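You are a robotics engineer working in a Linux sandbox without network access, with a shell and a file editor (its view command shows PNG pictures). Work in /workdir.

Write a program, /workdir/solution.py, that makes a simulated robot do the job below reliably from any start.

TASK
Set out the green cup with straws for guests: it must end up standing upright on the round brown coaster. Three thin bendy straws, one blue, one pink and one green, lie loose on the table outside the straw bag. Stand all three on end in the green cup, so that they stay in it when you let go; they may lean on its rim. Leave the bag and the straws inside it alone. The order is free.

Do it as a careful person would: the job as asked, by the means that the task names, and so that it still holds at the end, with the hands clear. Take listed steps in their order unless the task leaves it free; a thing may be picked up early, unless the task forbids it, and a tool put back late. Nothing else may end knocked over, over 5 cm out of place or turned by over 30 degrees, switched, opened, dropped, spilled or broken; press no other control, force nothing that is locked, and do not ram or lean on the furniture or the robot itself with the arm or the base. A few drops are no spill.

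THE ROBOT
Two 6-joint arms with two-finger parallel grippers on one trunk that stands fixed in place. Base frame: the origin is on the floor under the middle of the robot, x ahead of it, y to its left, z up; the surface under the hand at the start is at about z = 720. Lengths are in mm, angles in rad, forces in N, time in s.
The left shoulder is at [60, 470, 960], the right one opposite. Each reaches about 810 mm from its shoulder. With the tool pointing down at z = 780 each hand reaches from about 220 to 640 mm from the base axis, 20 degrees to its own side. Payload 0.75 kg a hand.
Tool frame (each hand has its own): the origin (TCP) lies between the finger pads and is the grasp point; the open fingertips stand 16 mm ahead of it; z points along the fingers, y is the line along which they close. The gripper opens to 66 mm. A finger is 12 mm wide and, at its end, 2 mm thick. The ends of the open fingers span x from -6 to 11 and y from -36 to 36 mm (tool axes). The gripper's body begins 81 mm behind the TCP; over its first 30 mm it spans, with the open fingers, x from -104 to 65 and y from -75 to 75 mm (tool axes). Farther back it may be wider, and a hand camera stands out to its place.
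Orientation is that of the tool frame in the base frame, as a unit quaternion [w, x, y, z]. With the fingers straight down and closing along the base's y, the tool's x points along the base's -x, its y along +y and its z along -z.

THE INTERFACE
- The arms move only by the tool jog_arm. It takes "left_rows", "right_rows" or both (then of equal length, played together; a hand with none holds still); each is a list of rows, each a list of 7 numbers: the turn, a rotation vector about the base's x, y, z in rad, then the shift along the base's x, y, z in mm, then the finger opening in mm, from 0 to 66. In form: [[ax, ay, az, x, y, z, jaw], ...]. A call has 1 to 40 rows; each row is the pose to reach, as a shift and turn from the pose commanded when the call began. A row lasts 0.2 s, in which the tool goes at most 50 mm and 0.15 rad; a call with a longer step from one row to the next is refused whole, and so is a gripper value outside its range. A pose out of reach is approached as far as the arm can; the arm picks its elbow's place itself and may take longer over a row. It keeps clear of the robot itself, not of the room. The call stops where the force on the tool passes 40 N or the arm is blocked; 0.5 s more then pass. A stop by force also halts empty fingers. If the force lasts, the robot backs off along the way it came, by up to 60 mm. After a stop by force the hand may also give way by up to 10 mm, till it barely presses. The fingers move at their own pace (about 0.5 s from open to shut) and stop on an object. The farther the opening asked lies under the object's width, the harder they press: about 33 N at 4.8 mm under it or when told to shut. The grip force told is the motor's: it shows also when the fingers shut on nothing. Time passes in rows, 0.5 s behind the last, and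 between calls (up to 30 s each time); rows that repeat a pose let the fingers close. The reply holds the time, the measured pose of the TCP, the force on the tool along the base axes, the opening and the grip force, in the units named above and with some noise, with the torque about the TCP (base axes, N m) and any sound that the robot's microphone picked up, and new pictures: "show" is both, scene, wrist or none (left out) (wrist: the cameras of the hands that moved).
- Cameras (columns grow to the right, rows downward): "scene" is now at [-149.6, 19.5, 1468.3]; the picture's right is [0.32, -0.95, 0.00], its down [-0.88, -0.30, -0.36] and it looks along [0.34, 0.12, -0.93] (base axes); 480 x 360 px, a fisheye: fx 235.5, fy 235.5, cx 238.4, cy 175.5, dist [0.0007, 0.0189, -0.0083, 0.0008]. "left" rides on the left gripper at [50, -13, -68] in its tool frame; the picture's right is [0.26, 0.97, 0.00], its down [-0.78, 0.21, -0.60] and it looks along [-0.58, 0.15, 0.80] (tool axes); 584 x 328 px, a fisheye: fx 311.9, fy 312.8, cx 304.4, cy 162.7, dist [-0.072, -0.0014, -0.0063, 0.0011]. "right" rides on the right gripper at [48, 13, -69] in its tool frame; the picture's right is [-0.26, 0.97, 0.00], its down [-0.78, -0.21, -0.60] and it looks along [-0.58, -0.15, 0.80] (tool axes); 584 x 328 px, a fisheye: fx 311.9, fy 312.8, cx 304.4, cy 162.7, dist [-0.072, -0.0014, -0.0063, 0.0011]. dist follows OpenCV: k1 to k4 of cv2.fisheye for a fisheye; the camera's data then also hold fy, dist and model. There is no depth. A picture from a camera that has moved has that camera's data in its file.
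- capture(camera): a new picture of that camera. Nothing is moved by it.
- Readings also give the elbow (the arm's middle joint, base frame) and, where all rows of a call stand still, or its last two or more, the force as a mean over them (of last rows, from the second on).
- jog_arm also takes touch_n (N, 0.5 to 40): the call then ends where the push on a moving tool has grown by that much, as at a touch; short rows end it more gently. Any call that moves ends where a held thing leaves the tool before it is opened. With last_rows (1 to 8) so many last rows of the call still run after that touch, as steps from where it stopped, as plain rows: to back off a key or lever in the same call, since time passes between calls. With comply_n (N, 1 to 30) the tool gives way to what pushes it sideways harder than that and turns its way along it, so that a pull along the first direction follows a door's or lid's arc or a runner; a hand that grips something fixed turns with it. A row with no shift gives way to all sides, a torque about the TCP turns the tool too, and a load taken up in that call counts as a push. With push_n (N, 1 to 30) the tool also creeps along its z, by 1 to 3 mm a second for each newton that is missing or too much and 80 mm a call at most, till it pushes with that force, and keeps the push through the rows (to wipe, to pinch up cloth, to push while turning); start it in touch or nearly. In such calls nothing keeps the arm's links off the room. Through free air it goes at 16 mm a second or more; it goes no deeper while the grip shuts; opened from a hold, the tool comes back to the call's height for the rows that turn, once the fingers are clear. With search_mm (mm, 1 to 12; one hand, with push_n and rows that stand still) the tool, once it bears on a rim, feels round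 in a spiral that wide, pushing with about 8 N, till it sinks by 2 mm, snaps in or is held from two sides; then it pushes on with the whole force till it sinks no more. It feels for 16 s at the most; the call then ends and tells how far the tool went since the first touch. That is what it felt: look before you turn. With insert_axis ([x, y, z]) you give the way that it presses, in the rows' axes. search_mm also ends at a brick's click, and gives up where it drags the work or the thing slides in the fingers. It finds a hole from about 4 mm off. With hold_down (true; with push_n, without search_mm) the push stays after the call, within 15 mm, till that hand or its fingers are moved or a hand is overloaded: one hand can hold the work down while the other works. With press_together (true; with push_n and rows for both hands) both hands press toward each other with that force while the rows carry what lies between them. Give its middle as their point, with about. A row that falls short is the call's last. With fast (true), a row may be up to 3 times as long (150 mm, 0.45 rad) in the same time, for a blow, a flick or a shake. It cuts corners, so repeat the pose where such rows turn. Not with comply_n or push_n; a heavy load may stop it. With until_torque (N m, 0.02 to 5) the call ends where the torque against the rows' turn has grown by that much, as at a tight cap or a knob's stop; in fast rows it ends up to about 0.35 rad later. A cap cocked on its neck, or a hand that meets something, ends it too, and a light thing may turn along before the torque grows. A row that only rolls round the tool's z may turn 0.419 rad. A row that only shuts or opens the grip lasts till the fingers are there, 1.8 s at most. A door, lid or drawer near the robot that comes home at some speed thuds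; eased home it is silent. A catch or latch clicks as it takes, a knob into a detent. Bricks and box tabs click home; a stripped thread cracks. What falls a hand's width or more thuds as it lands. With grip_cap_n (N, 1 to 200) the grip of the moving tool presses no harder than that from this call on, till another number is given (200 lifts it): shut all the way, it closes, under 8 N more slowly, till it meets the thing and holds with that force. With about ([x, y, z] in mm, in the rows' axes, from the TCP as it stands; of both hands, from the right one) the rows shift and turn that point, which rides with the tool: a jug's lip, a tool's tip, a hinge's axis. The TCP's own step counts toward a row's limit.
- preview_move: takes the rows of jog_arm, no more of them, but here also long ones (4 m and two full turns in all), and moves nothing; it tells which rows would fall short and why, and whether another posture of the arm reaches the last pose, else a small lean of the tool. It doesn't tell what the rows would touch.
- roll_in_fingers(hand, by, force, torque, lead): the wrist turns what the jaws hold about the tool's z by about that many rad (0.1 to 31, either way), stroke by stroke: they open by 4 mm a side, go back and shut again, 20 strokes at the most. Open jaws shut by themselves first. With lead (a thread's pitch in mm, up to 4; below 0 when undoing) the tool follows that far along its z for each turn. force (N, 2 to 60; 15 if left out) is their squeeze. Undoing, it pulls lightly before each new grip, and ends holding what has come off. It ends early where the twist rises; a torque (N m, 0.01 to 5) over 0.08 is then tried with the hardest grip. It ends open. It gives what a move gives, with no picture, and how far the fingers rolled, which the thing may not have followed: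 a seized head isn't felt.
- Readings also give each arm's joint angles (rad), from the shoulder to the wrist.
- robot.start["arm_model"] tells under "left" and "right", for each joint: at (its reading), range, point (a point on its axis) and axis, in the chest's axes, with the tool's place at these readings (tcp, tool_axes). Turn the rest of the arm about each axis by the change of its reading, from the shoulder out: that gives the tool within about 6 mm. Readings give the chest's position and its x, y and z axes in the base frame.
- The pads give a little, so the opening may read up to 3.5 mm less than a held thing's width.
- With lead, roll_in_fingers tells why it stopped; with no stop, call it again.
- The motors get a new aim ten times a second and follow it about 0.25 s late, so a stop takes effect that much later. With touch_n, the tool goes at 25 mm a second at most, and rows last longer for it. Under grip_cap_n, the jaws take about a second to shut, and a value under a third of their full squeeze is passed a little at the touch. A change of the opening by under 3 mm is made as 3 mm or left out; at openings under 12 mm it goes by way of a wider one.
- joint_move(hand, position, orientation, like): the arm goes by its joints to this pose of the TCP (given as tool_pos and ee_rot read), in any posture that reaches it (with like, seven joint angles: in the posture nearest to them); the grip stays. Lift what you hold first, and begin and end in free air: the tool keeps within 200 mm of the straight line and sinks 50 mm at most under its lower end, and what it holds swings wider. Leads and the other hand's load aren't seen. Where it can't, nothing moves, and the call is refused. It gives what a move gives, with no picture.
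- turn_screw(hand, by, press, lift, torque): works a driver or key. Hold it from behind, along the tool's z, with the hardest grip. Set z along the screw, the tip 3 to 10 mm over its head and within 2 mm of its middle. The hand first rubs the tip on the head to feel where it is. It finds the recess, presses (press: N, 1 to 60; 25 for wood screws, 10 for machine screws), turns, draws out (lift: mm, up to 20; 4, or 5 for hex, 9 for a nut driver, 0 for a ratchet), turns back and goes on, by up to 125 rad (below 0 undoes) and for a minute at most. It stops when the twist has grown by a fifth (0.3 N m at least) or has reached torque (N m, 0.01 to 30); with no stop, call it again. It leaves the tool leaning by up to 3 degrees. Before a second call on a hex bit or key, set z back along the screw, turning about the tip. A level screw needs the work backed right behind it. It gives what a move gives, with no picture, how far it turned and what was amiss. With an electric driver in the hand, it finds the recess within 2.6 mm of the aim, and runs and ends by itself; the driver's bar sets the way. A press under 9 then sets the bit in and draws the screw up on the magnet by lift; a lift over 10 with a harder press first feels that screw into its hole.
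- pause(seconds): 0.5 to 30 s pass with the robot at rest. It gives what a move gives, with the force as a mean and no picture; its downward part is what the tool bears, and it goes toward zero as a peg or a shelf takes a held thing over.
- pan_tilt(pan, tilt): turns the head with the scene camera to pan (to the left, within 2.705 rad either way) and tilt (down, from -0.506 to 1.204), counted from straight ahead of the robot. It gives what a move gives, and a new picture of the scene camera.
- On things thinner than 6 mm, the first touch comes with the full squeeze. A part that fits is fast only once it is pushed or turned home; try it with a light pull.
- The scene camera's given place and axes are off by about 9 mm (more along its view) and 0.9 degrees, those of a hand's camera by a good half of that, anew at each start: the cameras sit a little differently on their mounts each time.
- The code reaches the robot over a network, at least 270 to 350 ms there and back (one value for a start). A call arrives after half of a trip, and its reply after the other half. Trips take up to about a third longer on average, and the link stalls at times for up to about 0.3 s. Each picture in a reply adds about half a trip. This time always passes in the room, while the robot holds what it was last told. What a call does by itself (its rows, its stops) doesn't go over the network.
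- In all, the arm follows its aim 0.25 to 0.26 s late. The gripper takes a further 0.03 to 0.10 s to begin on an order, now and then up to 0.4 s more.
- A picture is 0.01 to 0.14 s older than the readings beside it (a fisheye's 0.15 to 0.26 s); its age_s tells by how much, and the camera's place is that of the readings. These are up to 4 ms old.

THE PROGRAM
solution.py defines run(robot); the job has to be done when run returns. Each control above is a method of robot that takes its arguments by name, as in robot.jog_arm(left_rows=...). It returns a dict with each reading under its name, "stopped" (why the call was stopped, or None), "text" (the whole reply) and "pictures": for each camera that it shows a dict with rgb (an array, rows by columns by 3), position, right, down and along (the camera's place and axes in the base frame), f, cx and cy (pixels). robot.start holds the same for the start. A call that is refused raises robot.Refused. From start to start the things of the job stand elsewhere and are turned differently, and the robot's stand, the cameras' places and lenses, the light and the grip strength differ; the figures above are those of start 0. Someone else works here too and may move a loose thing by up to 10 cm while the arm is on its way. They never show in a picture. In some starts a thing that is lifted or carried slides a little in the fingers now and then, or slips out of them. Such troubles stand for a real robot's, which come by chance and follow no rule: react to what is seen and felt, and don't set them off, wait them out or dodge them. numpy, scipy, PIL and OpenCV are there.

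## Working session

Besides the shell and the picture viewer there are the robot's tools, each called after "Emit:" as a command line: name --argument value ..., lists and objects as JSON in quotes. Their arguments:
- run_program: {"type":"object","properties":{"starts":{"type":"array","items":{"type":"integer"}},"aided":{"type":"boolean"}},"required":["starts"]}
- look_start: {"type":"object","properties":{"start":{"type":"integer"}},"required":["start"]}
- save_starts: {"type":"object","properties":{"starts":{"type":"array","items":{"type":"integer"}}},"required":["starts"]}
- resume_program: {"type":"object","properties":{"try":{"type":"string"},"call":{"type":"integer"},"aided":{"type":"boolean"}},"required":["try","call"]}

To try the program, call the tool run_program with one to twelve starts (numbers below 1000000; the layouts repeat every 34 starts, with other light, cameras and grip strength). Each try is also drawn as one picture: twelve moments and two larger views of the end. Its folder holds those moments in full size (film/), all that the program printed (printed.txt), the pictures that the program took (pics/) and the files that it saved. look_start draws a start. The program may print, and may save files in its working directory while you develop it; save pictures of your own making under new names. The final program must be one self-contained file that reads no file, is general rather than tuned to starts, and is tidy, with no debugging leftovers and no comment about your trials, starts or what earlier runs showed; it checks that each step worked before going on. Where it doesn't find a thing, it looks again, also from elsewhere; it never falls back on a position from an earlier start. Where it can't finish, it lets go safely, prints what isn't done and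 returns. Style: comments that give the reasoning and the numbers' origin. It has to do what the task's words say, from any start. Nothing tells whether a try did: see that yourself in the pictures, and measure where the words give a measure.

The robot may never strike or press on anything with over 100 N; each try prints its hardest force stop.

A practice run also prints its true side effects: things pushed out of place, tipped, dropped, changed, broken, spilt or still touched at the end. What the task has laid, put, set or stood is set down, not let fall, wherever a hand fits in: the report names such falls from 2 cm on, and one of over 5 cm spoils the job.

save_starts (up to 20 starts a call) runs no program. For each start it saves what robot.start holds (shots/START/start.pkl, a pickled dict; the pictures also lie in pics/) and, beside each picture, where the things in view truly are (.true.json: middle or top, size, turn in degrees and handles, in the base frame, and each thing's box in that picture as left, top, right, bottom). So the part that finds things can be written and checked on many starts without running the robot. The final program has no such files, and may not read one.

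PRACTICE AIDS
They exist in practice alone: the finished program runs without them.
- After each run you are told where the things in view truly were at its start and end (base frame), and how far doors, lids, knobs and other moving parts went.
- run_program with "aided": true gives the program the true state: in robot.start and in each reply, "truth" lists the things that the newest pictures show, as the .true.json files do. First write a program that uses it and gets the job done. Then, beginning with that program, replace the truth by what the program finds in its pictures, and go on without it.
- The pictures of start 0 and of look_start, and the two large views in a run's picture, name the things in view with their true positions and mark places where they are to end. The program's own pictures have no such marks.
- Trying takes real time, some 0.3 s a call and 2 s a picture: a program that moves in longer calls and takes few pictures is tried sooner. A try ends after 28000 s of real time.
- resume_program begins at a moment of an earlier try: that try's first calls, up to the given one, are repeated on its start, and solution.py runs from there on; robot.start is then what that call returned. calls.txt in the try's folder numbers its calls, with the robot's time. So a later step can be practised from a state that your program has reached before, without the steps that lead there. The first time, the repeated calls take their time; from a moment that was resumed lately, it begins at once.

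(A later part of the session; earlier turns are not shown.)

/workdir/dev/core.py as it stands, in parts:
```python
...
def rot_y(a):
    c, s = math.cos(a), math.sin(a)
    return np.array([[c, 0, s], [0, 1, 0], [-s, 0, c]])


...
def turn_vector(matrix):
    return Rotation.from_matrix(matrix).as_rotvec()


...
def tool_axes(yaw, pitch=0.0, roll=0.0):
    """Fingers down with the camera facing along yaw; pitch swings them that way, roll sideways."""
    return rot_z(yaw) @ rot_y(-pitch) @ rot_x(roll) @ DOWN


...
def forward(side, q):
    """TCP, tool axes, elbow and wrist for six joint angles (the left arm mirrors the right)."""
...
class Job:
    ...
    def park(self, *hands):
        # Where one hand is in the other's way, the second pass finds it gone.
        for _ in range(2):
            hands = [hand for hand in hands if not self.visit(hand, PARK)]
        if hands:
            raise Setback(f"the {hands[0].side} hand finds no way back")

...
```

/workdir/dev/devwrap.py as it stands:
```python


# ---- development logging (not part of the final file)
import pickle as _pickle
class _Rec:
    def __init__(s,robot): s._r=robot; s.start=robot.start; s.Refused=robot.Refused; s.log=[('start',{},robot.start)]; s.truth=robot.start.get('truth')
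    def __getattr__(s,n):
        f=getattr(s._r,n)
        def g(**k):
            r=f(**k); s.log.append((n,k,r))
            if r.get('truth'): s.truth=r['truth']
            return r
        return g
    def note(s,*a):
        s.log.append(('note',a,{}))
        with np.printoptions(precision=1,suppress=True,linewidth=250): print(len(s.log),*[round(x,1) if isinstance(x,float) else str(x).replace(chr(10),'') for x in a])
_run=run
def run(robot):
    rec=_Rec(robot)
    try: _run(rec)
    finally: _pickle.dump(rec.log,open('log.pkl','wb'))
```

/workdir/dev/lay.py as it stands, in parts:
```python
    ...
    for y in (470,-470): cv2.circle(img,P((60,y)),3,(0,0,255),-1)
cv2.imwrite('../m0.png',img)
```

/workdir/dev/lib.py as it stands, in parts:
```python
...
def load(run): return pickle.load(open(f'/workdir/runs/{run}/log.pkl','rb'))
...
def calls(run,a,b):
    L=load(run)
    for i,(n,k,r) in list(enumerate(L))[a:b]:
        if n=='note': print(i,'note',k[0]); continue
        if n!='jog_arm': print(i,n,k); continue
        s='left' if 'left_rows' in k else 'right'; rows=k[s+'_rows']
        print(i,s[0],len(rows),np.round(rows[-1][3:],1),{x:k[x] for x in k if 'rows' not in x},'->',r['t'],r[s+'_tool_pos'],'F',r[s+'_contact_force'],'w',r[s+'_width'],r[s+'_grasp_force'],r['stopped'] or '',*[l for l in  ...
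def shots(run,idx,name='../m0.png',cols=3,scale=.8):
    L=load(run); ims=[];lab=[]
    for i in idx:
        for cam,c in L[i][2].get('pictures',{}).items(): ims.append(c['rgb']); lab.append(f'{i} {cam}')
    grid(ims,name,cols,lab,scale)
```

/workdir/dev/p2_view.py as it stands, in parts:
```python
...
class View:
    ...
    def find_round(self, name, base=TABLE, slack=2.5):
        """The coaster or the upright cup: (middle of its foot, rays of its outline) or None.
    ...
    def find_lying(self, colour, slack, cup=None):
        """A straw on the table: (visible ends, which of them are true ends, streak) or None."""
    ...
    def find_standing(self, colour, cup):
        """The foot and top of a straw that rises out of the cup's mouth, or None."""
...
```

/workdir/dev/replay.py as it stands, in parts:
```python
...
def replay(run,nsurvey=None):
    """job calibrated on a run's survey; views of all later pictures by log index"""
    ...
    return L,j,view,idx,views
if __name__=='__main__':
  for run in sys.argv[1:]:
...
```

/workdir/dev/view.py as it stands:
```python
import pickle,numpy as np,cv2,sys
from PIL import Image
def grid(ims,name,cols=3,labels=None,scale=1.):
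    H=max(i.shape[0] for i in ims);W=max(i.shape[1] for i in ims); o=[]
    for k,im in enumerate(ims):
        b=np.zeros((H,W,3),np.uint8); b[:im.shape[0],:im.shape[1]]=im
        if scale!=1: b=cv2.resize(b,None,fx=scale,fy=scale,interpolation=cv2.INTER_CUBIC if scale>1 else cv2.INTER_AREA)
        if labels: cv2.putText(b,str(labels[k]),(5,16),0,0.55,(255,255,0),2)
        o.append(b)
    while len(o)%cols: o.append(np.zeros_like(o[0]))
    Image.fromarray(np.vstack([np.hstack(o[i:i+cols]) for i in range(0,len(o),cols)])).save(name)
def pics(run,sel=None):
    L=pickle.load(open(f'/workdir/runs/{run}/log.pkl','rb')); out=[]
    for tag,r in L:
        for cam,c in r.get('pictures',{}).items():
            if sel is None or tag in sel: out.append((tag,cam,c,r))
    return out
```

Emit:
run_program --starts '[2,3,17]'

```text
start 2: the program ran to its end; ended at 712 s after 366 calls; force stops 0; side effects: none; picture: runs/025_start2/film.png
truly, at the start (base frame, mm): green straw cup middle [678.0, 142.0, 772.0], turned 141.0 degrees; coaster middle [481.0, -5.0, 723.0], turned 63.0 degrees; short bendy straw middle [386.0, 235.0, 723.0], turned 69.0 degrees; green cup top [682.0, 149.0, 724.0], turned 141.0 degrees; short bendy straw middle [341.0, 38.0, 723.0], turned 50.0 degrees; short bendy straw middle [292.0, -140.0, 723.0], turned -90.0 degrees; tumbler middle [542.0, -250.0, 766.0], turned -90.0 degrees; straw bag middle [654.0, 382.0, 731.0]; tumbler middle [652.0, -240.0, 766.0], turned -90.0 degrees; teaspoon middle [522.0, -370.0, 727.0], turned -10.0 degrees
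truly, at the end (base frame, mm): green straw cup middle [470.0, -13.0, 778.0], turned 138.0 degrees; coaster middle [481.0, -6.0, 723.0], turned 63.0 degrees; short bendy straw middle [498.0, -5.0, 811.0], turned 166.0 degrees; green cup top [474.0, -7.0, 730.0], turned 138.0 degrees; short bendy straw middle [484.0, 16.0, 811.0], turned 44.0 degrees; short bendy straw middle [464.0, 15.0, 811.0], turned -87.0 degrees; teaspoon middle [522.0, -370.0, 727.0], turned -10.0 degrees; sponge middle [512.0, -620.0, 736.0]; tumbler middle [542.0, -250.0, 766.0], turned -90.0 degrees; water jug middle [643.0, -500.0, 825.0], turned -110.0 degrees; lid middle [662.0, -660.0, 998.0], turned -90.0 degrees
truly, parts that move: far loop of the green cup turns from 0 (shut) to 160 (open) degrees: 0 at the start, 0 to 7.4 on the way, 6.9 at the end; near loop of the green cup turns from 0 (shut) to 160 (open) degrees: 0.1 at the start, 0.1 to 11.3 on the way, 11.3 at the end
ar
94 inspect set() 80.6 [[ 7.3 76.6] [ 5.3 84.2]] [498.   80.2 720. ] [] ['blue', 'pink', 'green']
107 at rim left [ 0.9 -1.   0.9]
117 held None [494.4  -5.5 720. ] [494.1  -2.4 726. ] [ 0.2 -0.8 26. ]
120 set down 3.5 [ 2.9 -0.2  1.7]
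132 inspect set() 16.8 [[ 14.2 -10.3] [ 13.7  -8.4]] [507.  -14.3 726. ] [] ['blue', 'pink', 'green']
Setback: the cup is not seen under the hand
151 inspect set() 16.5 [[ 13.9 -10.1] [ 13.6  -8.2]] [507.1 -14.3 726. ] [] ['blue', 'pink', 'green']
Setback: the cup is not seen under the hand
168 inspect set() 16.8 [[ 13.4  -8.6] [ 14.3 -10.3]] [507.  -14.3 726. ] [] ['blue', 'pink', 'green']
180 at rim right [-0.4  0.6 -0.8]
189 held [510.1  -4.8 751.6] [494.4  -4.  720. ] [495.4  -4.9 726. ] [ 0.3  0.  25.6]
194 set down 2.9 [2.4 1.1 0.7]
206 inspect set() 8.7 [[-3.2  7.9] [-3.3  8.2]] [490.2   3.2 726. ] [] ['blue', 'pink', 'green']
217 pinch blue left [25.   1.   0.3  0. ] False [-0.8  0.7  0. ] [0.1 0.4 0. ]
220 touch 0.2 1.0 22.9
229 cage 1.6 -0.8 11.9 11.9
236 over -15.0 0.0 [-0.5 -0.5 -1. ]
241 watched True 0.5 [ 0.7 -0.9  0. ]
257 inspect set() 8.5 [[-2.8  7.6] [-3.5  8.1]] [490.6   3.4 726. ] ['blue'] ['pink', 'green']
267 pinch pink left [25.  -1.   0.5  0. ] False [-0.1  0.7  0. ] [0.2 0.6 0. ]
270 touch -0.0 0.1 20.9
279 cage 1.6 -5.0 11.9 11.9
286 over -15.0 30.0 [ 0.4 -0.7 -1. ]
291 watched True 0.4 [-0.2  0.4  0. ]
308 inspect set() 9.0 [[-5.9  6.5] [-5.7  7.3]] [487.2   0.8 726. ] ['blue', 'pink'] ['green']
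318 pinch green right [25. -1.  0.  0.] False [1.5 4.4 0. ] [0.4 0.  0. ]
322 touch -0.8 -1.0 22.9
332 cage 1.5 -1.7 11.9 11.9
339 over 30.0 90.0 [ 1.4 -0.8 -0. ]
344 watched True -0.0 [ 1.7 -0.5  0. ]
360 inspect set() 6.4 [[-6.3  1.2] [-6.5 -0.7]] [486.3  -5.  726. ] ['blue', 'green'] ['pink']
Setback: no hand can take the pink straw
368 inspect set() 6.7 [[-6.5 -0.8] [-6.9  0.5]] [486.4  -5.  726. ] ['blue', 'green'] ['pink']
Setback: no hand can take the pink straw
376 inspect set() 6.3 [[-6.  -1.5] [-6.6  0.8]] [486.4  -5.  726. ] ['blue', 'green'] ['pink']
Setback: no hand can take the pink straw
384 inspect set() 6.7 [[-6.3 -1.2] [-7.  -0.2]] [486.3  -4.9 726. ] ['blue', 'green'] ['pink']
Setback: no hand can take the pink straw
392 inspect set() 7.1 [[-6.5 -0.8] [-7.6 -0.9]] [486.2  -5.  726. ] ['blue', 'green'] ['pink']
Setback: no hand can take the pink straw
400 inspect set() 6.8 [[-6.  -1.2] [-7.5 -0.7]] [486.4  -5.  726. ] ['blue', 'green'] ['pink']
Not done: the pink straw is not in the cup

start 3: the program ran to its end; ended at 681 s after 328 calls; force stops 0; side effects: none; picture: runs/025_start3/film.png
truly, at the start (base frame, mm): green straw cup middle [602.0, 286.0, 772.0], turned 53.0 degrees; coaster middle [592.0, 76.0, 723.0], turned 123.0 degrees; short bendy straw middle [306.0, -87.0, 723.0], turned -43.0 degrees; short bendy straw middle [473.0, -25.0, 723.0], turned 170.0 degrees; short bendy straw middle [525.0, -168.0, 723.0], turned -45.0 degrees; straw bag middle [440.0, 485.0, 731.0]
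truly, at the end (base frame, mm): green straw cup middle [590.0, 68.0, 778.0], turned 118.0 degrees; coaster middle [592.0, 76.0, 723.0], turned 123.0 degrees; short bendy straw middle [592.0, 47.0, 812.0], turned -75.0 degrees; short bendy straw middle [622.0, 76.0, 811.0], turned 33.0 degrees; short bendy straw middle [576.0, 62.0, 810.0], turned 32.0 degrees; straw bag middle [440.0, 485.0, 731.0]
truly, parts that move: near loop of the green cup turns from 0 (shut) to 160 (open) degrees: 0 at the start, 0 to 1.2 on the way, 1.2 at the end; far loop of the green cup turns from 0 (shut) to 160 (open) degrees: 0 at the start, 0 to 1.9 on the way, 1.5 at the end
63 at rim left [-0.1  1.4 -0.6]
73 held [587.9  66.6 751.3] [595.7  73.1 720. ] [594.3  72.  726. ] [-0.2 -0.3 25.3]
77 set down 4.4 [0.4 0.4 0.1]
90 inspect set() 11.7 [[10.4  4.7] [10.7  5.4]] [604.4  77.4 726. ] [] ['blue', 'pink', 'green']
Setback: the cup is not seen under the hand
108 inspect set() 12.0 [[10.   5.2] [11.1  5.9]] [604.4  77.5 726. ] [] ['blue', 'pink', 'green']
121 at rim left [ 2.  -1.1  1.9]
132 held [605.   68.7 747.9] [596.2  71.9 720. ] [599.3  72.2 726. ] [-1.   0.3 21.9]
137 set down 3.7 [ 0.5 -1.2  0.1]
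150 inspect set() 6.0 [[ 4.7 -4. ] [ 5.1 -2.9]] [599.6  67.8 726. ] [] ['blue', 'pink', 'green']
161 pinch pink left [25.  -1.   0.3  0. ] False [-0.3 -1.3  0. ] [-0.4  0.6  0. ]
164 touch 2.0 2.6 22.6
176 cage 0.5 3.4 11.8 11.8
184 over -15.0 30.0 [1.5 0.7 0.2]
190 watched True 0.0 [1.7 1.4 0. ]
205 inspect set() 5.7 [[ 4.3 -3.8] [ 4.8 -3.2]] [599.4  67.8 726. ] ['pink'] ['blue', 'green']
215 pinch blue right [25.  -1.   0.3  0. ] False [1.8 1.6 0. ] [-0.1 -0.7  0. ]
218 touch 1.4 -0.8 19.6
226 cage 1.5 -0.0 11.8 11.8
233 over 15.0 -60.0 [-0.5  0.3 -4.6]
238 watched True 0.0 [-0.  -1.3  0. ]
254 inspect set() 6.0 [[ 4.6 -2.5] [ 5.3 -4.2]] [599.8  67.1 726. ] ['blue'] ['green', 'pink']
264 pinch green right [25.   1.   0.3  0. ] False [ 0.5 -2.   0. ] [-2.2  1.2  0. ]
267 touch 1.1 3.1 22.6
277 cage -0.1 1.4 12.2 11.8
288 cage 2.2 0.4 11.8 11.8
296 over 30.0 -180.0 [ 0.9 -1.3 -4.5]
301 watched True 1.2 [-2.7  1.5  0. ]
318 inspect set() 5.8 [[ 4.8 -2.5] [ 5.1 -3.7]] [600.1  67.3 726. ] ['blue', 'green'] ['pink']
Setback: no hand can take the pink straw
326 inspect set() 5.7 [[ 5.3 -3.7] [ 3.5 -3.4]] [600.3  67.3 726. ] ['blue', 'green'] ['pink']
Setback: no hand can take the pink straw
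334 inspect set() 5.5 [[ 4.6 -3.5] [ 4.7 -2.5]] [600.3  67.1 726. ] ['blue', 'green'] ['pink']
Setback: no hand can take the pink straw
342 inspect set() 6.0 [[ 5.7 -4. ] [ 4.  -3. ]] [600.1  67.3 726. ] ['blue', 'green'] ['pink']
Setback: no hand can take the pink straw
350 inspect set() 5.6 [[ 4.8 -3.6] [ 3.8 -3.4]] [600.3  67.1 726. ] ['blue', 'green'] ['pink']
Setback: no hand can take the pink straw
358 inspect set() 6.1 [[ 5.6 -4. ] [ 4.8 -2.6]] [600.4  67.2 726. ] ['blue', 'green'] ['pink']
Not done: the pink straw is not in the cup

start 17: the program ran to its end; ended at 881 s after 446 calls; force stops 0; side effects: none; picture: runs/025_start17/film.png
truly, at the start (base frame, mm): green straw cup middle [393.0, 209.0, 772.0], turned 49.0 degrees; coaster middle [449.0, -97.0, 723.0], turned -71.0 degrees; short bendy straw middle [280.0, 234.0, 723.0], turned -91.0 degrees; green cup top [399.0, 205.0, 724.0], turned 49.0 degrees; short bendy straw middle [241.0, -53.0, 723.0], turned -18.0 degrees; short bendy straw middle [238.0, -190.0, 723.0], turned -90.0 degrees; near loop of the green cup middle [403.0, 158.0, 793.0], turned to 0.0 degrees (shut 0.0, open 160.0); tumbler middle [488.0, -300.0, 766.0], turned -90.0 degrees; tumbler middle [598.0, -290.0, 766.0], turned -90.0 degrees; straw bag middle [654.0, 332.0, 731.0]
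truly, at the end (base frame, mm): green straw cup middle [444.0, -99.0, 778.0], turned 47.0 degrees; coaster middle [449.0, -97.0, 723.0], turned -71.0 degrees; short bendy straw middle [445.0, -80.0, 811.0], turned 82.0 degrees; green cup top [451.0, -103.0, 730.0], turned 47.0 degrees; short bendy straw middle [471.0, -90.0, 810.0], turned 17.0 degrees; short bendy straw middle [238.0, -190.0, 723.0], turned -90.0 degrees; teaspoon middle [468.0, -420.0, 727.0], turned -10.0 degrees; tumbler middle [488.0, -300.0, 766.0], turned -90.0 degrees; water jug middle [588.0, -550.0, 825.0], turned -110.0 degrees; sponge middle [458.0, -670.0, 736.0]; tumbler middle [603.0, -390.0, 766.0], turned -90.0 degrees; lid middle [608.0, -710.0, 998.0], turned -90.0 degrees; tumbler middle [598.0, -290.0, 766.0], turned -90.0 degrees; lid middle [518.0, -800.0, 951.0], turned -90.0 degrees
truly, parts that move: near loop of the green cup turns from 0 (shut) to 160 (open) degrees: 0 at the start, 0 to 3.3 on the way, 2.6 at the end; far loop of the green cup turns from 0 (shut) to 160 (open) degrees: 0 at the start, 0 to 0.4 on the way, 0.4 at the end
63 at rim left [0.9 0.6 1.3]
Setback: the fingers missed the cup's wall
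78 inspect set() 394.8 [[-61.5 390. ]] [387.5 286.3 720. ] [] ['blue', 'pink', 'green']
90 at rim left [-3.1  1.4  2. ]
101 held [ 448.3 -101.2  749.4] [ 452.  -100.4  720. ] [ 452.2 -102.7  726. ] [-0.7 -0.3 23.4]
106 set down 5.2 [ 2.4 -2.4  2.3]
118 inspect set() 5.5 [[ 1.3 -4.6] [ 2.  -5.8]] [ 453.6 -107.7  726. ] [] ['blue', 'pink', 'green']
130 pinch pink right [25.  1.  0.  0.] False [-1.4  1.5  0. ] [ 0.3 -0.3  0. ]
134 touch -1.1 0.4 24.0
144 cage 0.4 -1.9 12.0 12.0
152 over 30.0 30.0 [-2.7 -1.2  3.3]
157 watched True 2.6 [-0.2 -2.9  0. ]
172 inspect set() 5.1 [[ 2.3 -5.7] [ 0.9 -4. ]] [ 453.5 -107.6  726. ] ['pink'] ['blue', 'green']
181 pinch blue left [25.  -1.   0.5  0. ] False [-0.5 -0.5  0. ] [-0.1  0.5  0. ]
184 touch 0.8 1.9 21.8
194 cage 0.5 0.0 12.0 12.0
201 over -15.0 60.0 [-0.   0.2 -1.7]
205 watched True -0.5 [1.3 1.8 0. ]
222 inspect set() 6.0 [[ 1.6 -5.2] [ 1.3 -6.5]] [ 453.3 -107.9  726. ] ['pink', 'blue'] ['green']
233 pinch green right [25.  -1.   0.3 -0.1] False [-1.2 -1.1  0. ] [-0.8  1.5  0. ]
236 touch 25.8 -0.7 21.8
248 cage 1.4 -1.8 12.0 12.0
Setback: the fingers missed the green straw
274 inspect set() 5.6 [[ 1.5 -6.2] [ 1.  -4.8]] [ 454.4 -105.9  726. ] ['pink', 'blue'] ['green']
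286 pinch green right [25.   1.   0.3 -0.1] False [-0.5 -3.   0. ] [ 0.  -2.9  0. ]
289 touch 24.2 -0.1 22.2
300 cage 0.3 -0.0 12.0 12.0
Setback: the fingers missed the green straw
326 inspect set() 5.9 [[ 1.8 -6.4] [ 1.2 -5. ]] [ 454.4 -106.   726. ] ['pink', 'blue'] ['green']
337 pinch green right [25.  -1.   0.3 -0.1] False [0.4 4.9 0. ] [-0.2  1.7  0. ]
340 touch 25.9 -1.8 22.4
351 cage -0.4 -0.4 12.0 12.0
Setback: the fingers missed the green straw
377 inspect set() 6.5 [[ 1.3 -6.6] [ 2.  -5.9]] [ 453.2 -108.2  726. ] ['pink', 'blue'] ['green']
387 pinch green right [25.  -1.   0.3 -0.1] False [ 0.6 -1.8  0. ] [-0.2  0.2  0. ]
390 touch 26.2 1.6 21.6
401 cage 0.6 0.4 12.0 12.0
Setback: the fingers missed the green straw
427 inspect set() 6.0 [[ 2.3 -6. ] [ 1.4 -5.4]] [ 454.3 -105.7  726. ] ['pink', 'blue'] ['green']
439 pinch green right [25.   1.   0.3 -0.1] False [-0.1 -2.8  0. ] [-0.3  4.1  0. ]
442 touch 24.3 -1.2 21.6
456 cage 0.0 -1.2 12.0 12.0
Setback: the fingers missed the green straw
482 inspect set() 5.3 [[ 2.  -6. ] [ 0.8 -4.1]] [ 453.3 -107.9  726. ] ['pink', 'blue'] ['green']
Not done: the green straw is not in the cup
```

```bash
cd /workdir/dev; head -8 ../runs/025_start2/printed.txt | cut -c1-200; python3 - <<'EOF'
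exec(open('/workdir/dev/lib.py').read())
L=load('025_start2')
idx=[i for i,(n,k,r) in enumerate(L) if r.get('pictures') and k.get('camera')!='scene']
print(idx)
shots('025_start2',[i for i in idx if 55<i<206],scale=.75,cols=4)
EOF
```

```text
64 at rim left [ 2.7 -1.3 -1.7]
77 held [493.5  73.7 754.2] [492.4  -4.3 720. ] [493.   -3.6 726. ] [ 0.6  0.3 28.2]
79 set down 4.6 [-0.2 -3.3  6.9]
Setback: the left arm cannot reach that far
94 inspect set() 80.6 [[ 7.3 76.6] [ 5.3 84.2]] [498.   80.2 720. ] [] ['blue', 'pink', 'green']
107 at rim left [ 0.9 -1.   0.9]
117 held None [494.4  -5.5 720. ] [494.1  -2.4 726. ] [ 0.2 -0.8 26. ]
120 set down 3.5 [ 2.9 -0.2  1.7]
[0, 1, 8, 11, 14, 18, 21, 24, 29, 32, 35, 39, 42, 45, 56, 61, 75, 89, 91, 99, 104, 115, 127, 129, 139, 146, 148, 156, 163, 165, 172, 177, 187, 201, 203, 211, 215, 239, 244, 252, 254, 261, 265, 289, 295, 303, 305, 312, 316, 342, 347, 355, 357, 363, 365, 371, 373, 379, 381, 387, 389, 395, 397]
```

View /workdir/m0.png

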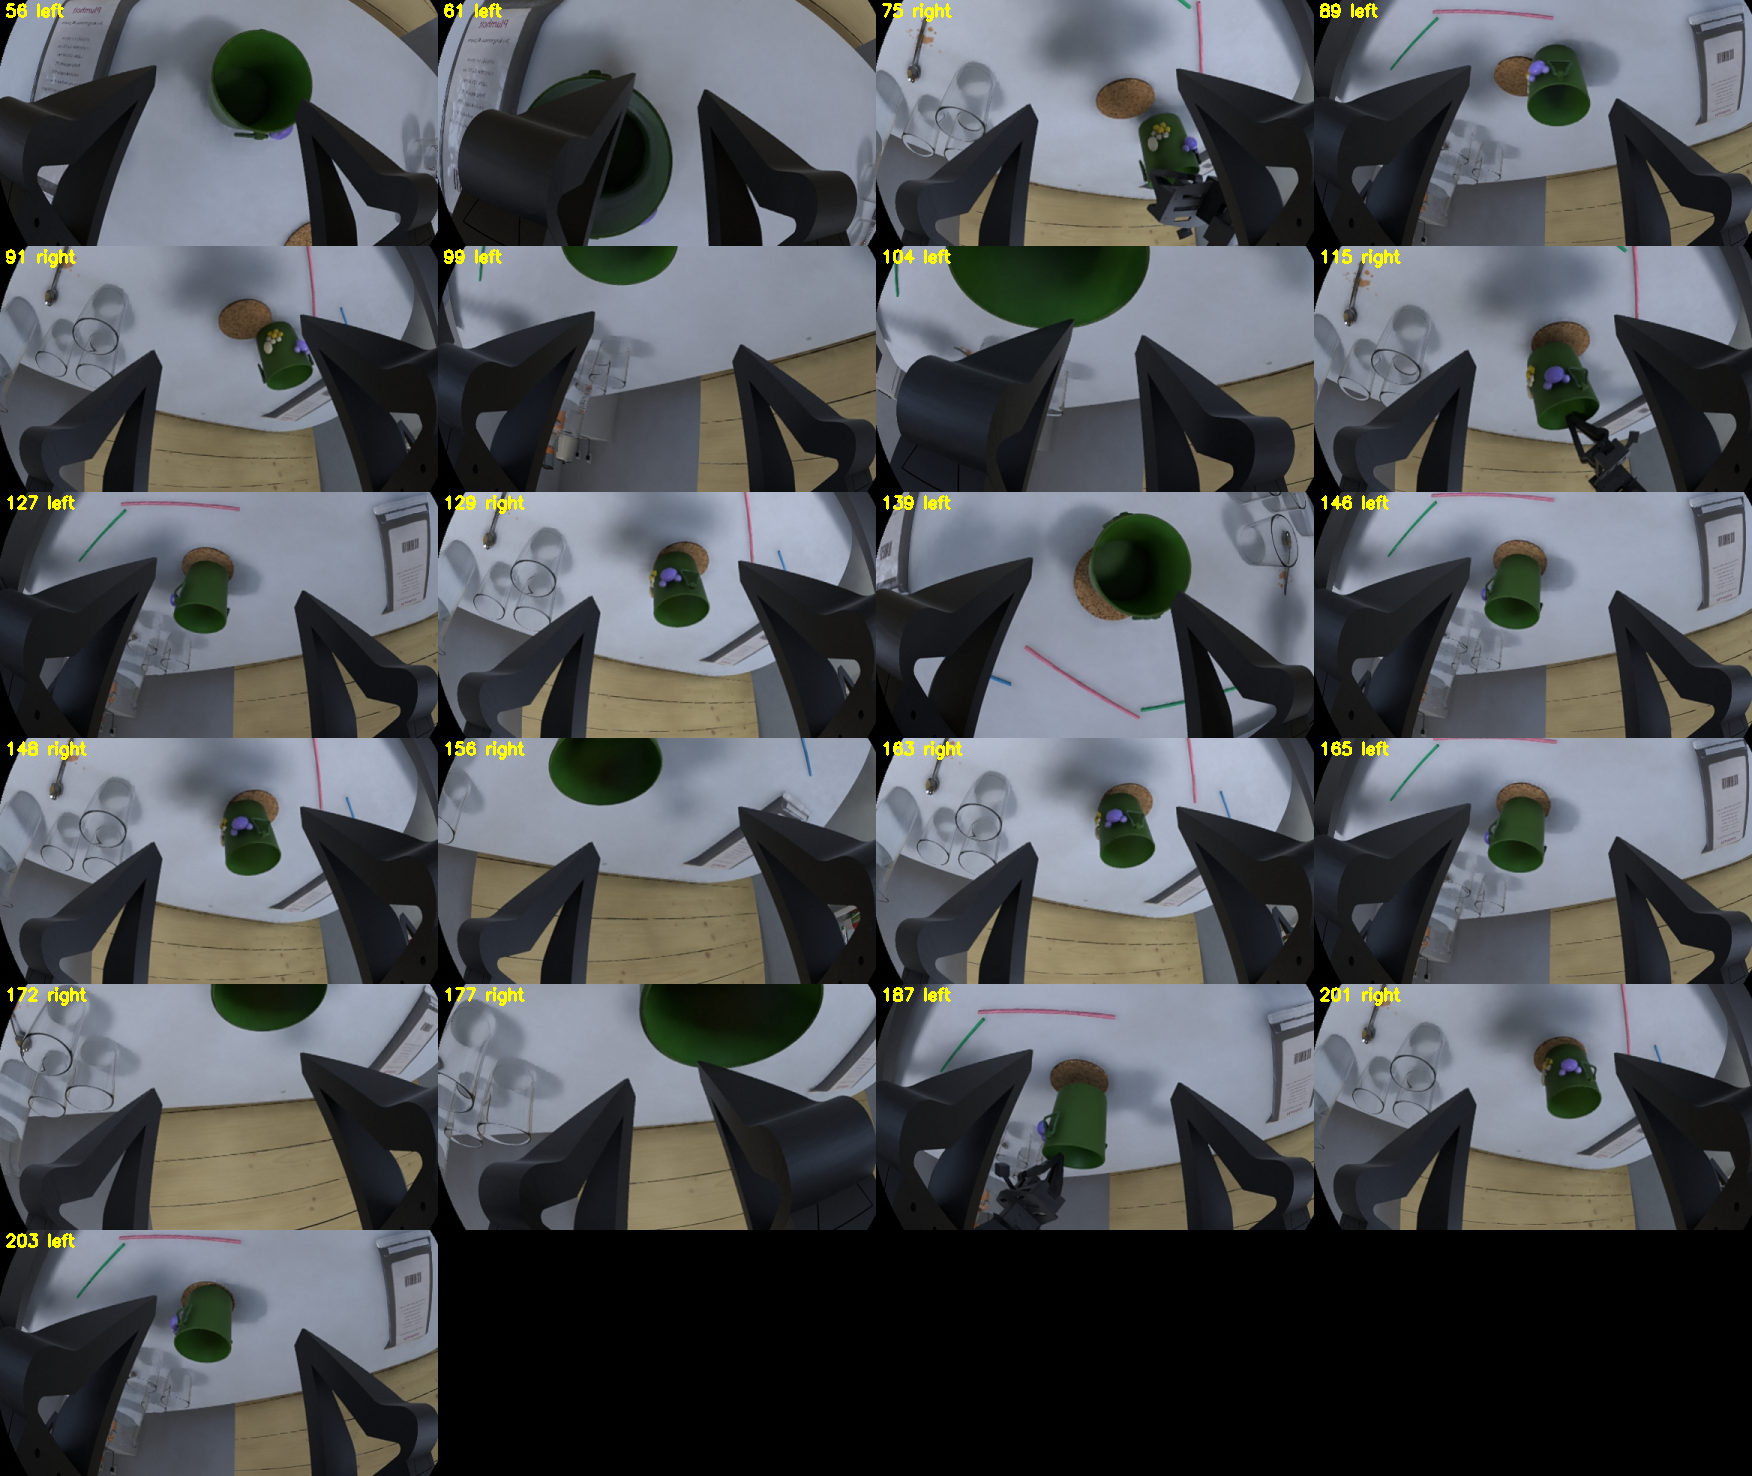

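```bash
cd /workdir/dev; cat > q.py <<'EOF'
exec(open('replay.py').read().split("if __name__")[0])
calls('025_start17',233,238)
L=load('025_start17'); print([l for l in L[235][2]['text'].split('\n') if not l.startswith(('left','chest','head'))])
ims=[];lab=[]
for run,ii in (('025_start2',(139,355,357,358)),('025_start3',(97,312,314,315))):
    L,j,view,idx,views=replay(run)
    for i in ii:
        i=min(idx,key=lambda k:abs(k-i)); v=view(i); c=v.find_round('cup',726.); c0=v.find_round('cup')
        print(run,i,v.camera,c and c[0],c0 and c0[0])
        if c:
            print('   stand',v.find_standing('pink',c[0]) if v.fine else '', 'lying',(v.find_lying('pink',12,c[0]) or [0])[:2])
        ims.append(L[i][2]['pictures'][v.camera]['rgb']); lab.append(str(i))
grid(ims,'../m0.png',3,lab,1.0)
EOF
python3 q.py
```

```text
233 r 9 [ -4.8  -7.9 -19.6  22. ] {} -> 468.1 [241.3, -102.3, 761.8] F [1.8, 3.9, 4.8] w 21.8 0.1 
234 r 12 [ -2.8  -5.3 -29.5  22. ] {} -> 469.4 [241.2, -102.7, 761.5] F [0.3, 3.1, 4.2] w 21.8 0.1 
235 note touch
236 r 8 [ 2.1  4.6 60.5 22. ] {} -> 471.8 [241.9, -102.1, 807.7] F [7.1, 14.7, -7.3] w 21.8 0.0 
237 r 11 [ -4.5  -6.3 -28.2  22. ] {} -> 474.8 [238.7, -105.3, 792.7] F [3.6, 3.9, 3.3] w 21.8 0.0 Traceback (most recent call last):
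  File "/workdir/dev/q.py", line 3, in <module>
    L=load('025_start17'); print([l for l in L[235][2]['text'].split('\n') if not l.startswith(('left','chest','head'))])
                                             ~~~~~~~~~^^^^^^^^
KeyError: 'text'
```

View /workdir/m0.png

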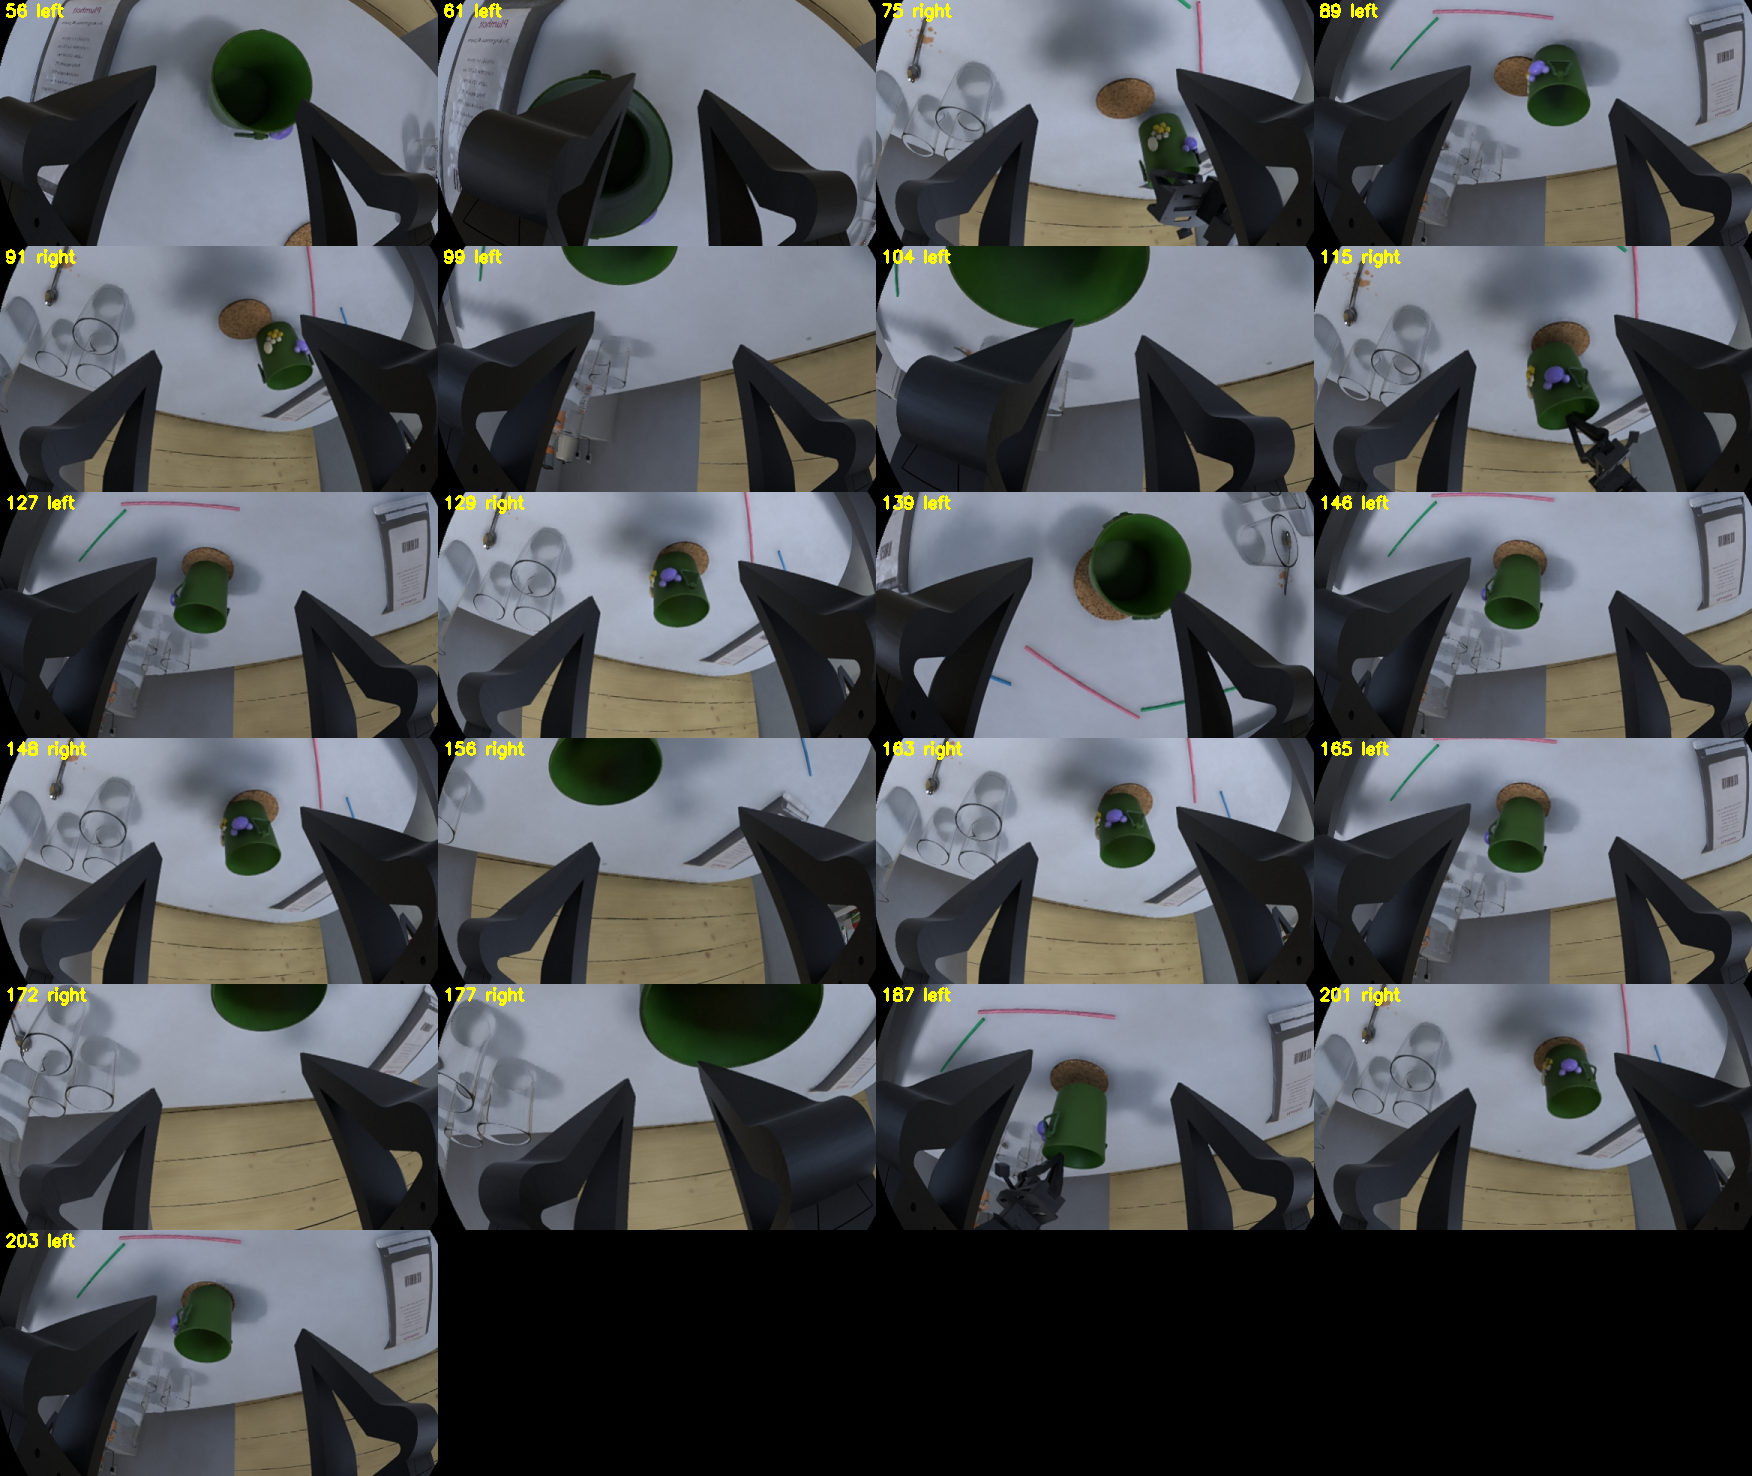

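```bash
cd /workdir/dev; sed -i 's/L\[235\]/L[234]/; /^calls/d' q.py; python3 q.py
```

```text
['t: 469.4', 'right_tool_pos: [241.2, -102.7, 761.5]', 'right_ee_rot: [0.117, 0.712, -0.691, 0.051]', 'right_contact_force: [0.3, 3.1, 4.2]', 'right_moment: [-0.22, 0.16, -0.07]', 'right_width: 21.8', 'right_grasp_force: 0.1', 'right_joint angles: [1.124, 0.686, 0.0, 1.613, -0.026, 1.1, -0.463]', 'right_elbow: [162.2, -257.1, 1153.9]', "right hand out of reach, approached as far as the arm can: row 2 (row 2: the arm would meet the robot's body; short by 5.0 mm and 0.0 rad)", "right joints allow a turn about the tool's z of: [0.0, -2.443]"]
025_start2 139 left [507.21 -15.39 726.  ] None
   stand None lying (array([[287.76, -39.43, 723.  ],
       [414.9 , 113.46, 723.  ]]), [True, True])
025_start2 355 right [488.66  -2.68 726.  ] [490.25  -0.85 720.  ]
   stand [[453.89 -15.33 730.  ]
 [540.63  57.45 891.21]] lying [0]
025_start2 357 left [486.37  -6.36 726.  ] [493.86 -13.08 720.  ]
   stand None lying (array([[ 839.7 , -122.02,  723.  ],
       [ 710.07,  -90.57,  723.  ]]), [True, False])
025_start2 358 scene [486.32  -5.   726.  ] [491.15  -5.39 720.  ]
   stand  lying [0]
025_start3 95 left [603.34  74.65 726.  ] None
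   stand None lying (array([[374.62, -10.46, 723.  ],
       [570.47, -45.84, 723.  ]]), [True, True])
025_start3 313 right [601.43  70.54 726.  ] [607.88  77.83 720.  ]
   stand [[580.21  40.23 730.  ]
 [672.96 105.18 891.21]] lying [0]
025_start3 313 right [601.43  70.54 726.  ] [607.88  77.83 720.  ]
   stand [[580.21  40.23 730.  ]
 [672.96 105.18 891.21]] lying [0]
025_start3 315 left [599.28  67.98 726.  ] [607.91  63.18 720.  ]
   stand [[578.06  37.67 730.  ]
 [670.81 102.61 891.21]] lying [0]
```

```bash
cd /workdir/dev; cat > e13.py <<'EOF'
import re
def run(robot):
    job=Job(robot); hand=job.hands[1]; job.park(*job.hands); first=True
    for jaw in (22,):
     for yaw in (90,-90,45,-45,135,0,180):
      o=[f'yaw{yaw}']
      for pitch in ((0,15,30,-15,-30) if abs(yaw)==90 else (0,)):
        o.append(f' p{pitch}:')
        for lean in (0,7,14,21,28):
            axes=rot_y(math.radians(lean))@tool_axes(math.radians(yaw),math.radians(pitch))
            tcp,ax=forward('right',hand.readings+hand.lead)[:2]
            def row(x,dz=0):
                p=np.array([x,-150,721.+dz])-axes@np.array([3.4,0,16])
                return [*turn_vector(axes@ax.T).tolist(),*(p-tcp).tolist(),jaw]
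            rows=[row(330,150)]+[row(330-4*k) for k in range(39)]
            try: t=robot.preview_move(right_rows=rows)['text']
            except robot.Refused as e: o.append('R'); continue
            if first: print(t[:600]); first=False
            m=re.search(r'row (\d+): ([^;]*)',t)
            o.append('<178' if not m else str(330-4*(int(m[1])-3))+('' if 'body' in m[2] else '?'))
      print(*o)
EOF
cat core.py e13.py devwrap.py > ../solution.py; python3 - <<'EOF'
exec(open('/workdir/dev/lib.py').read())
shots('025_start2',[342,347,355,357],cols=2,scale=1.3)
EOF
```

```text
(no output)
```

Emit:
run_program --starts '[17]' --aided true

```text
start 17: the program ran to its end; ended at 34 s after 78 calls; force stops 0; side effects: none; picture: runs/026_start17/film.png
truly, at the start (base frame, mm): green straw cup middle [393.0, 209.0, 772.0], turned 49.0 degrees; coaster middle [449.0, -97.0, 723.0], turned -71.0 degrees; short bendy straw middle [280.0, 234.0, 723.0], turned -91.0 degrees; green cup top [399.0, 205.0, 724.0], turned 49.0 degrees; short bendy straw middle [241.0, -53.0, 723.0], turned -18.0 degrees; short bendy straw middle [238.0, -190.0, 723.0], turned -90.0 degrees; near loop of the green cup middle [403.0, 158.0, 793.0], turned to 0.0 degrees (shut 0.0, open 160.0); tumbler middle [488.0, -300.0, 766.0], turned -90.0 degrees; tumbler middle [598.0, -290.0, 766.0], turned -90.0 degrees; straw bag middle [654.0, 332.0, 731.0]
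truly, at the end (base frame, mm): green straw cup middle [393.0, 209.0, 772.0], turned 49.0 degrees; coaster middle [449.0, -97.0, 723.0], turned -71.0 degrees; short bendy straw middle [280.0, 234.0, 723.0], turned -91.0 degrees; green cup top [399.0, 205.0, 724.0], turned 49.0 degrees; short bendy straw middle [241.0, -53.0, 723.0], turned -18.0 degrees; short bendy straw middle [238.0, -190.0, 723.0], turned -90.0 degrees; teaspoon middle [468.0, -420.0, 727.0], turned -10.0 degrees; tumbler middle [488.0, -300.0, 766.0], turned -90.0 degrees; near loop of the green cup middle [403.0, 158.0, 793.0], turned to 0.0 degrees (shut 0.0, open 160.0); water jug middle [588.0, -550.0, 825.0], turned -110.0 degrees; sponge middle [458.0, -670.0, 736.0]; tumbler middle [603.0, -390.0, 766.0], turned -90.0 degrees; tumbler middle [598.0, -290.0, 766.0], turned -90.0 degrees; lid middle [518.0, -800.0, 951.0], turned -90.0 degrees
truly, parts that move: near loop of the green cup turns from 0 (shut) to 160 (open) degrees: 0 at the start, 0 to 0 on the way, 0 at the end
right hand would fall short: row 22, 23, 24, 25, 26, 27, 28, 29, 30, 31, 32, 33, 34, 35, 36, 37, 38, 39, 40 (row 22: the arm would meet the robot's body; short by 4.0 mm and 0.0 rad; no clear posture reaches the last pose from here)
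yaw90  p0: 254 242 230 214 206  p15: 254 242 230 218 210  p30: 254 242 234 222 214  p-15: 254 242 230 218 210  p-30: 254 246 234 222 214
yaw-90  p0: 254 242 230 218 206  p15: 254 242 230 218 210  p30: 254 246 234 222 214  p-15: 254 242 230 218 210  p-30: 254 246 234 222 214
yaw45  p0: 242 230 222 210 202
yaw-45  p0: 242 230 222 210 202
yaw135  p0: 262 234 222 214 206
yaw0  p0: 242 230 214 202 186
yaw180  p0: 338? 338? 338? 338? 338?
```

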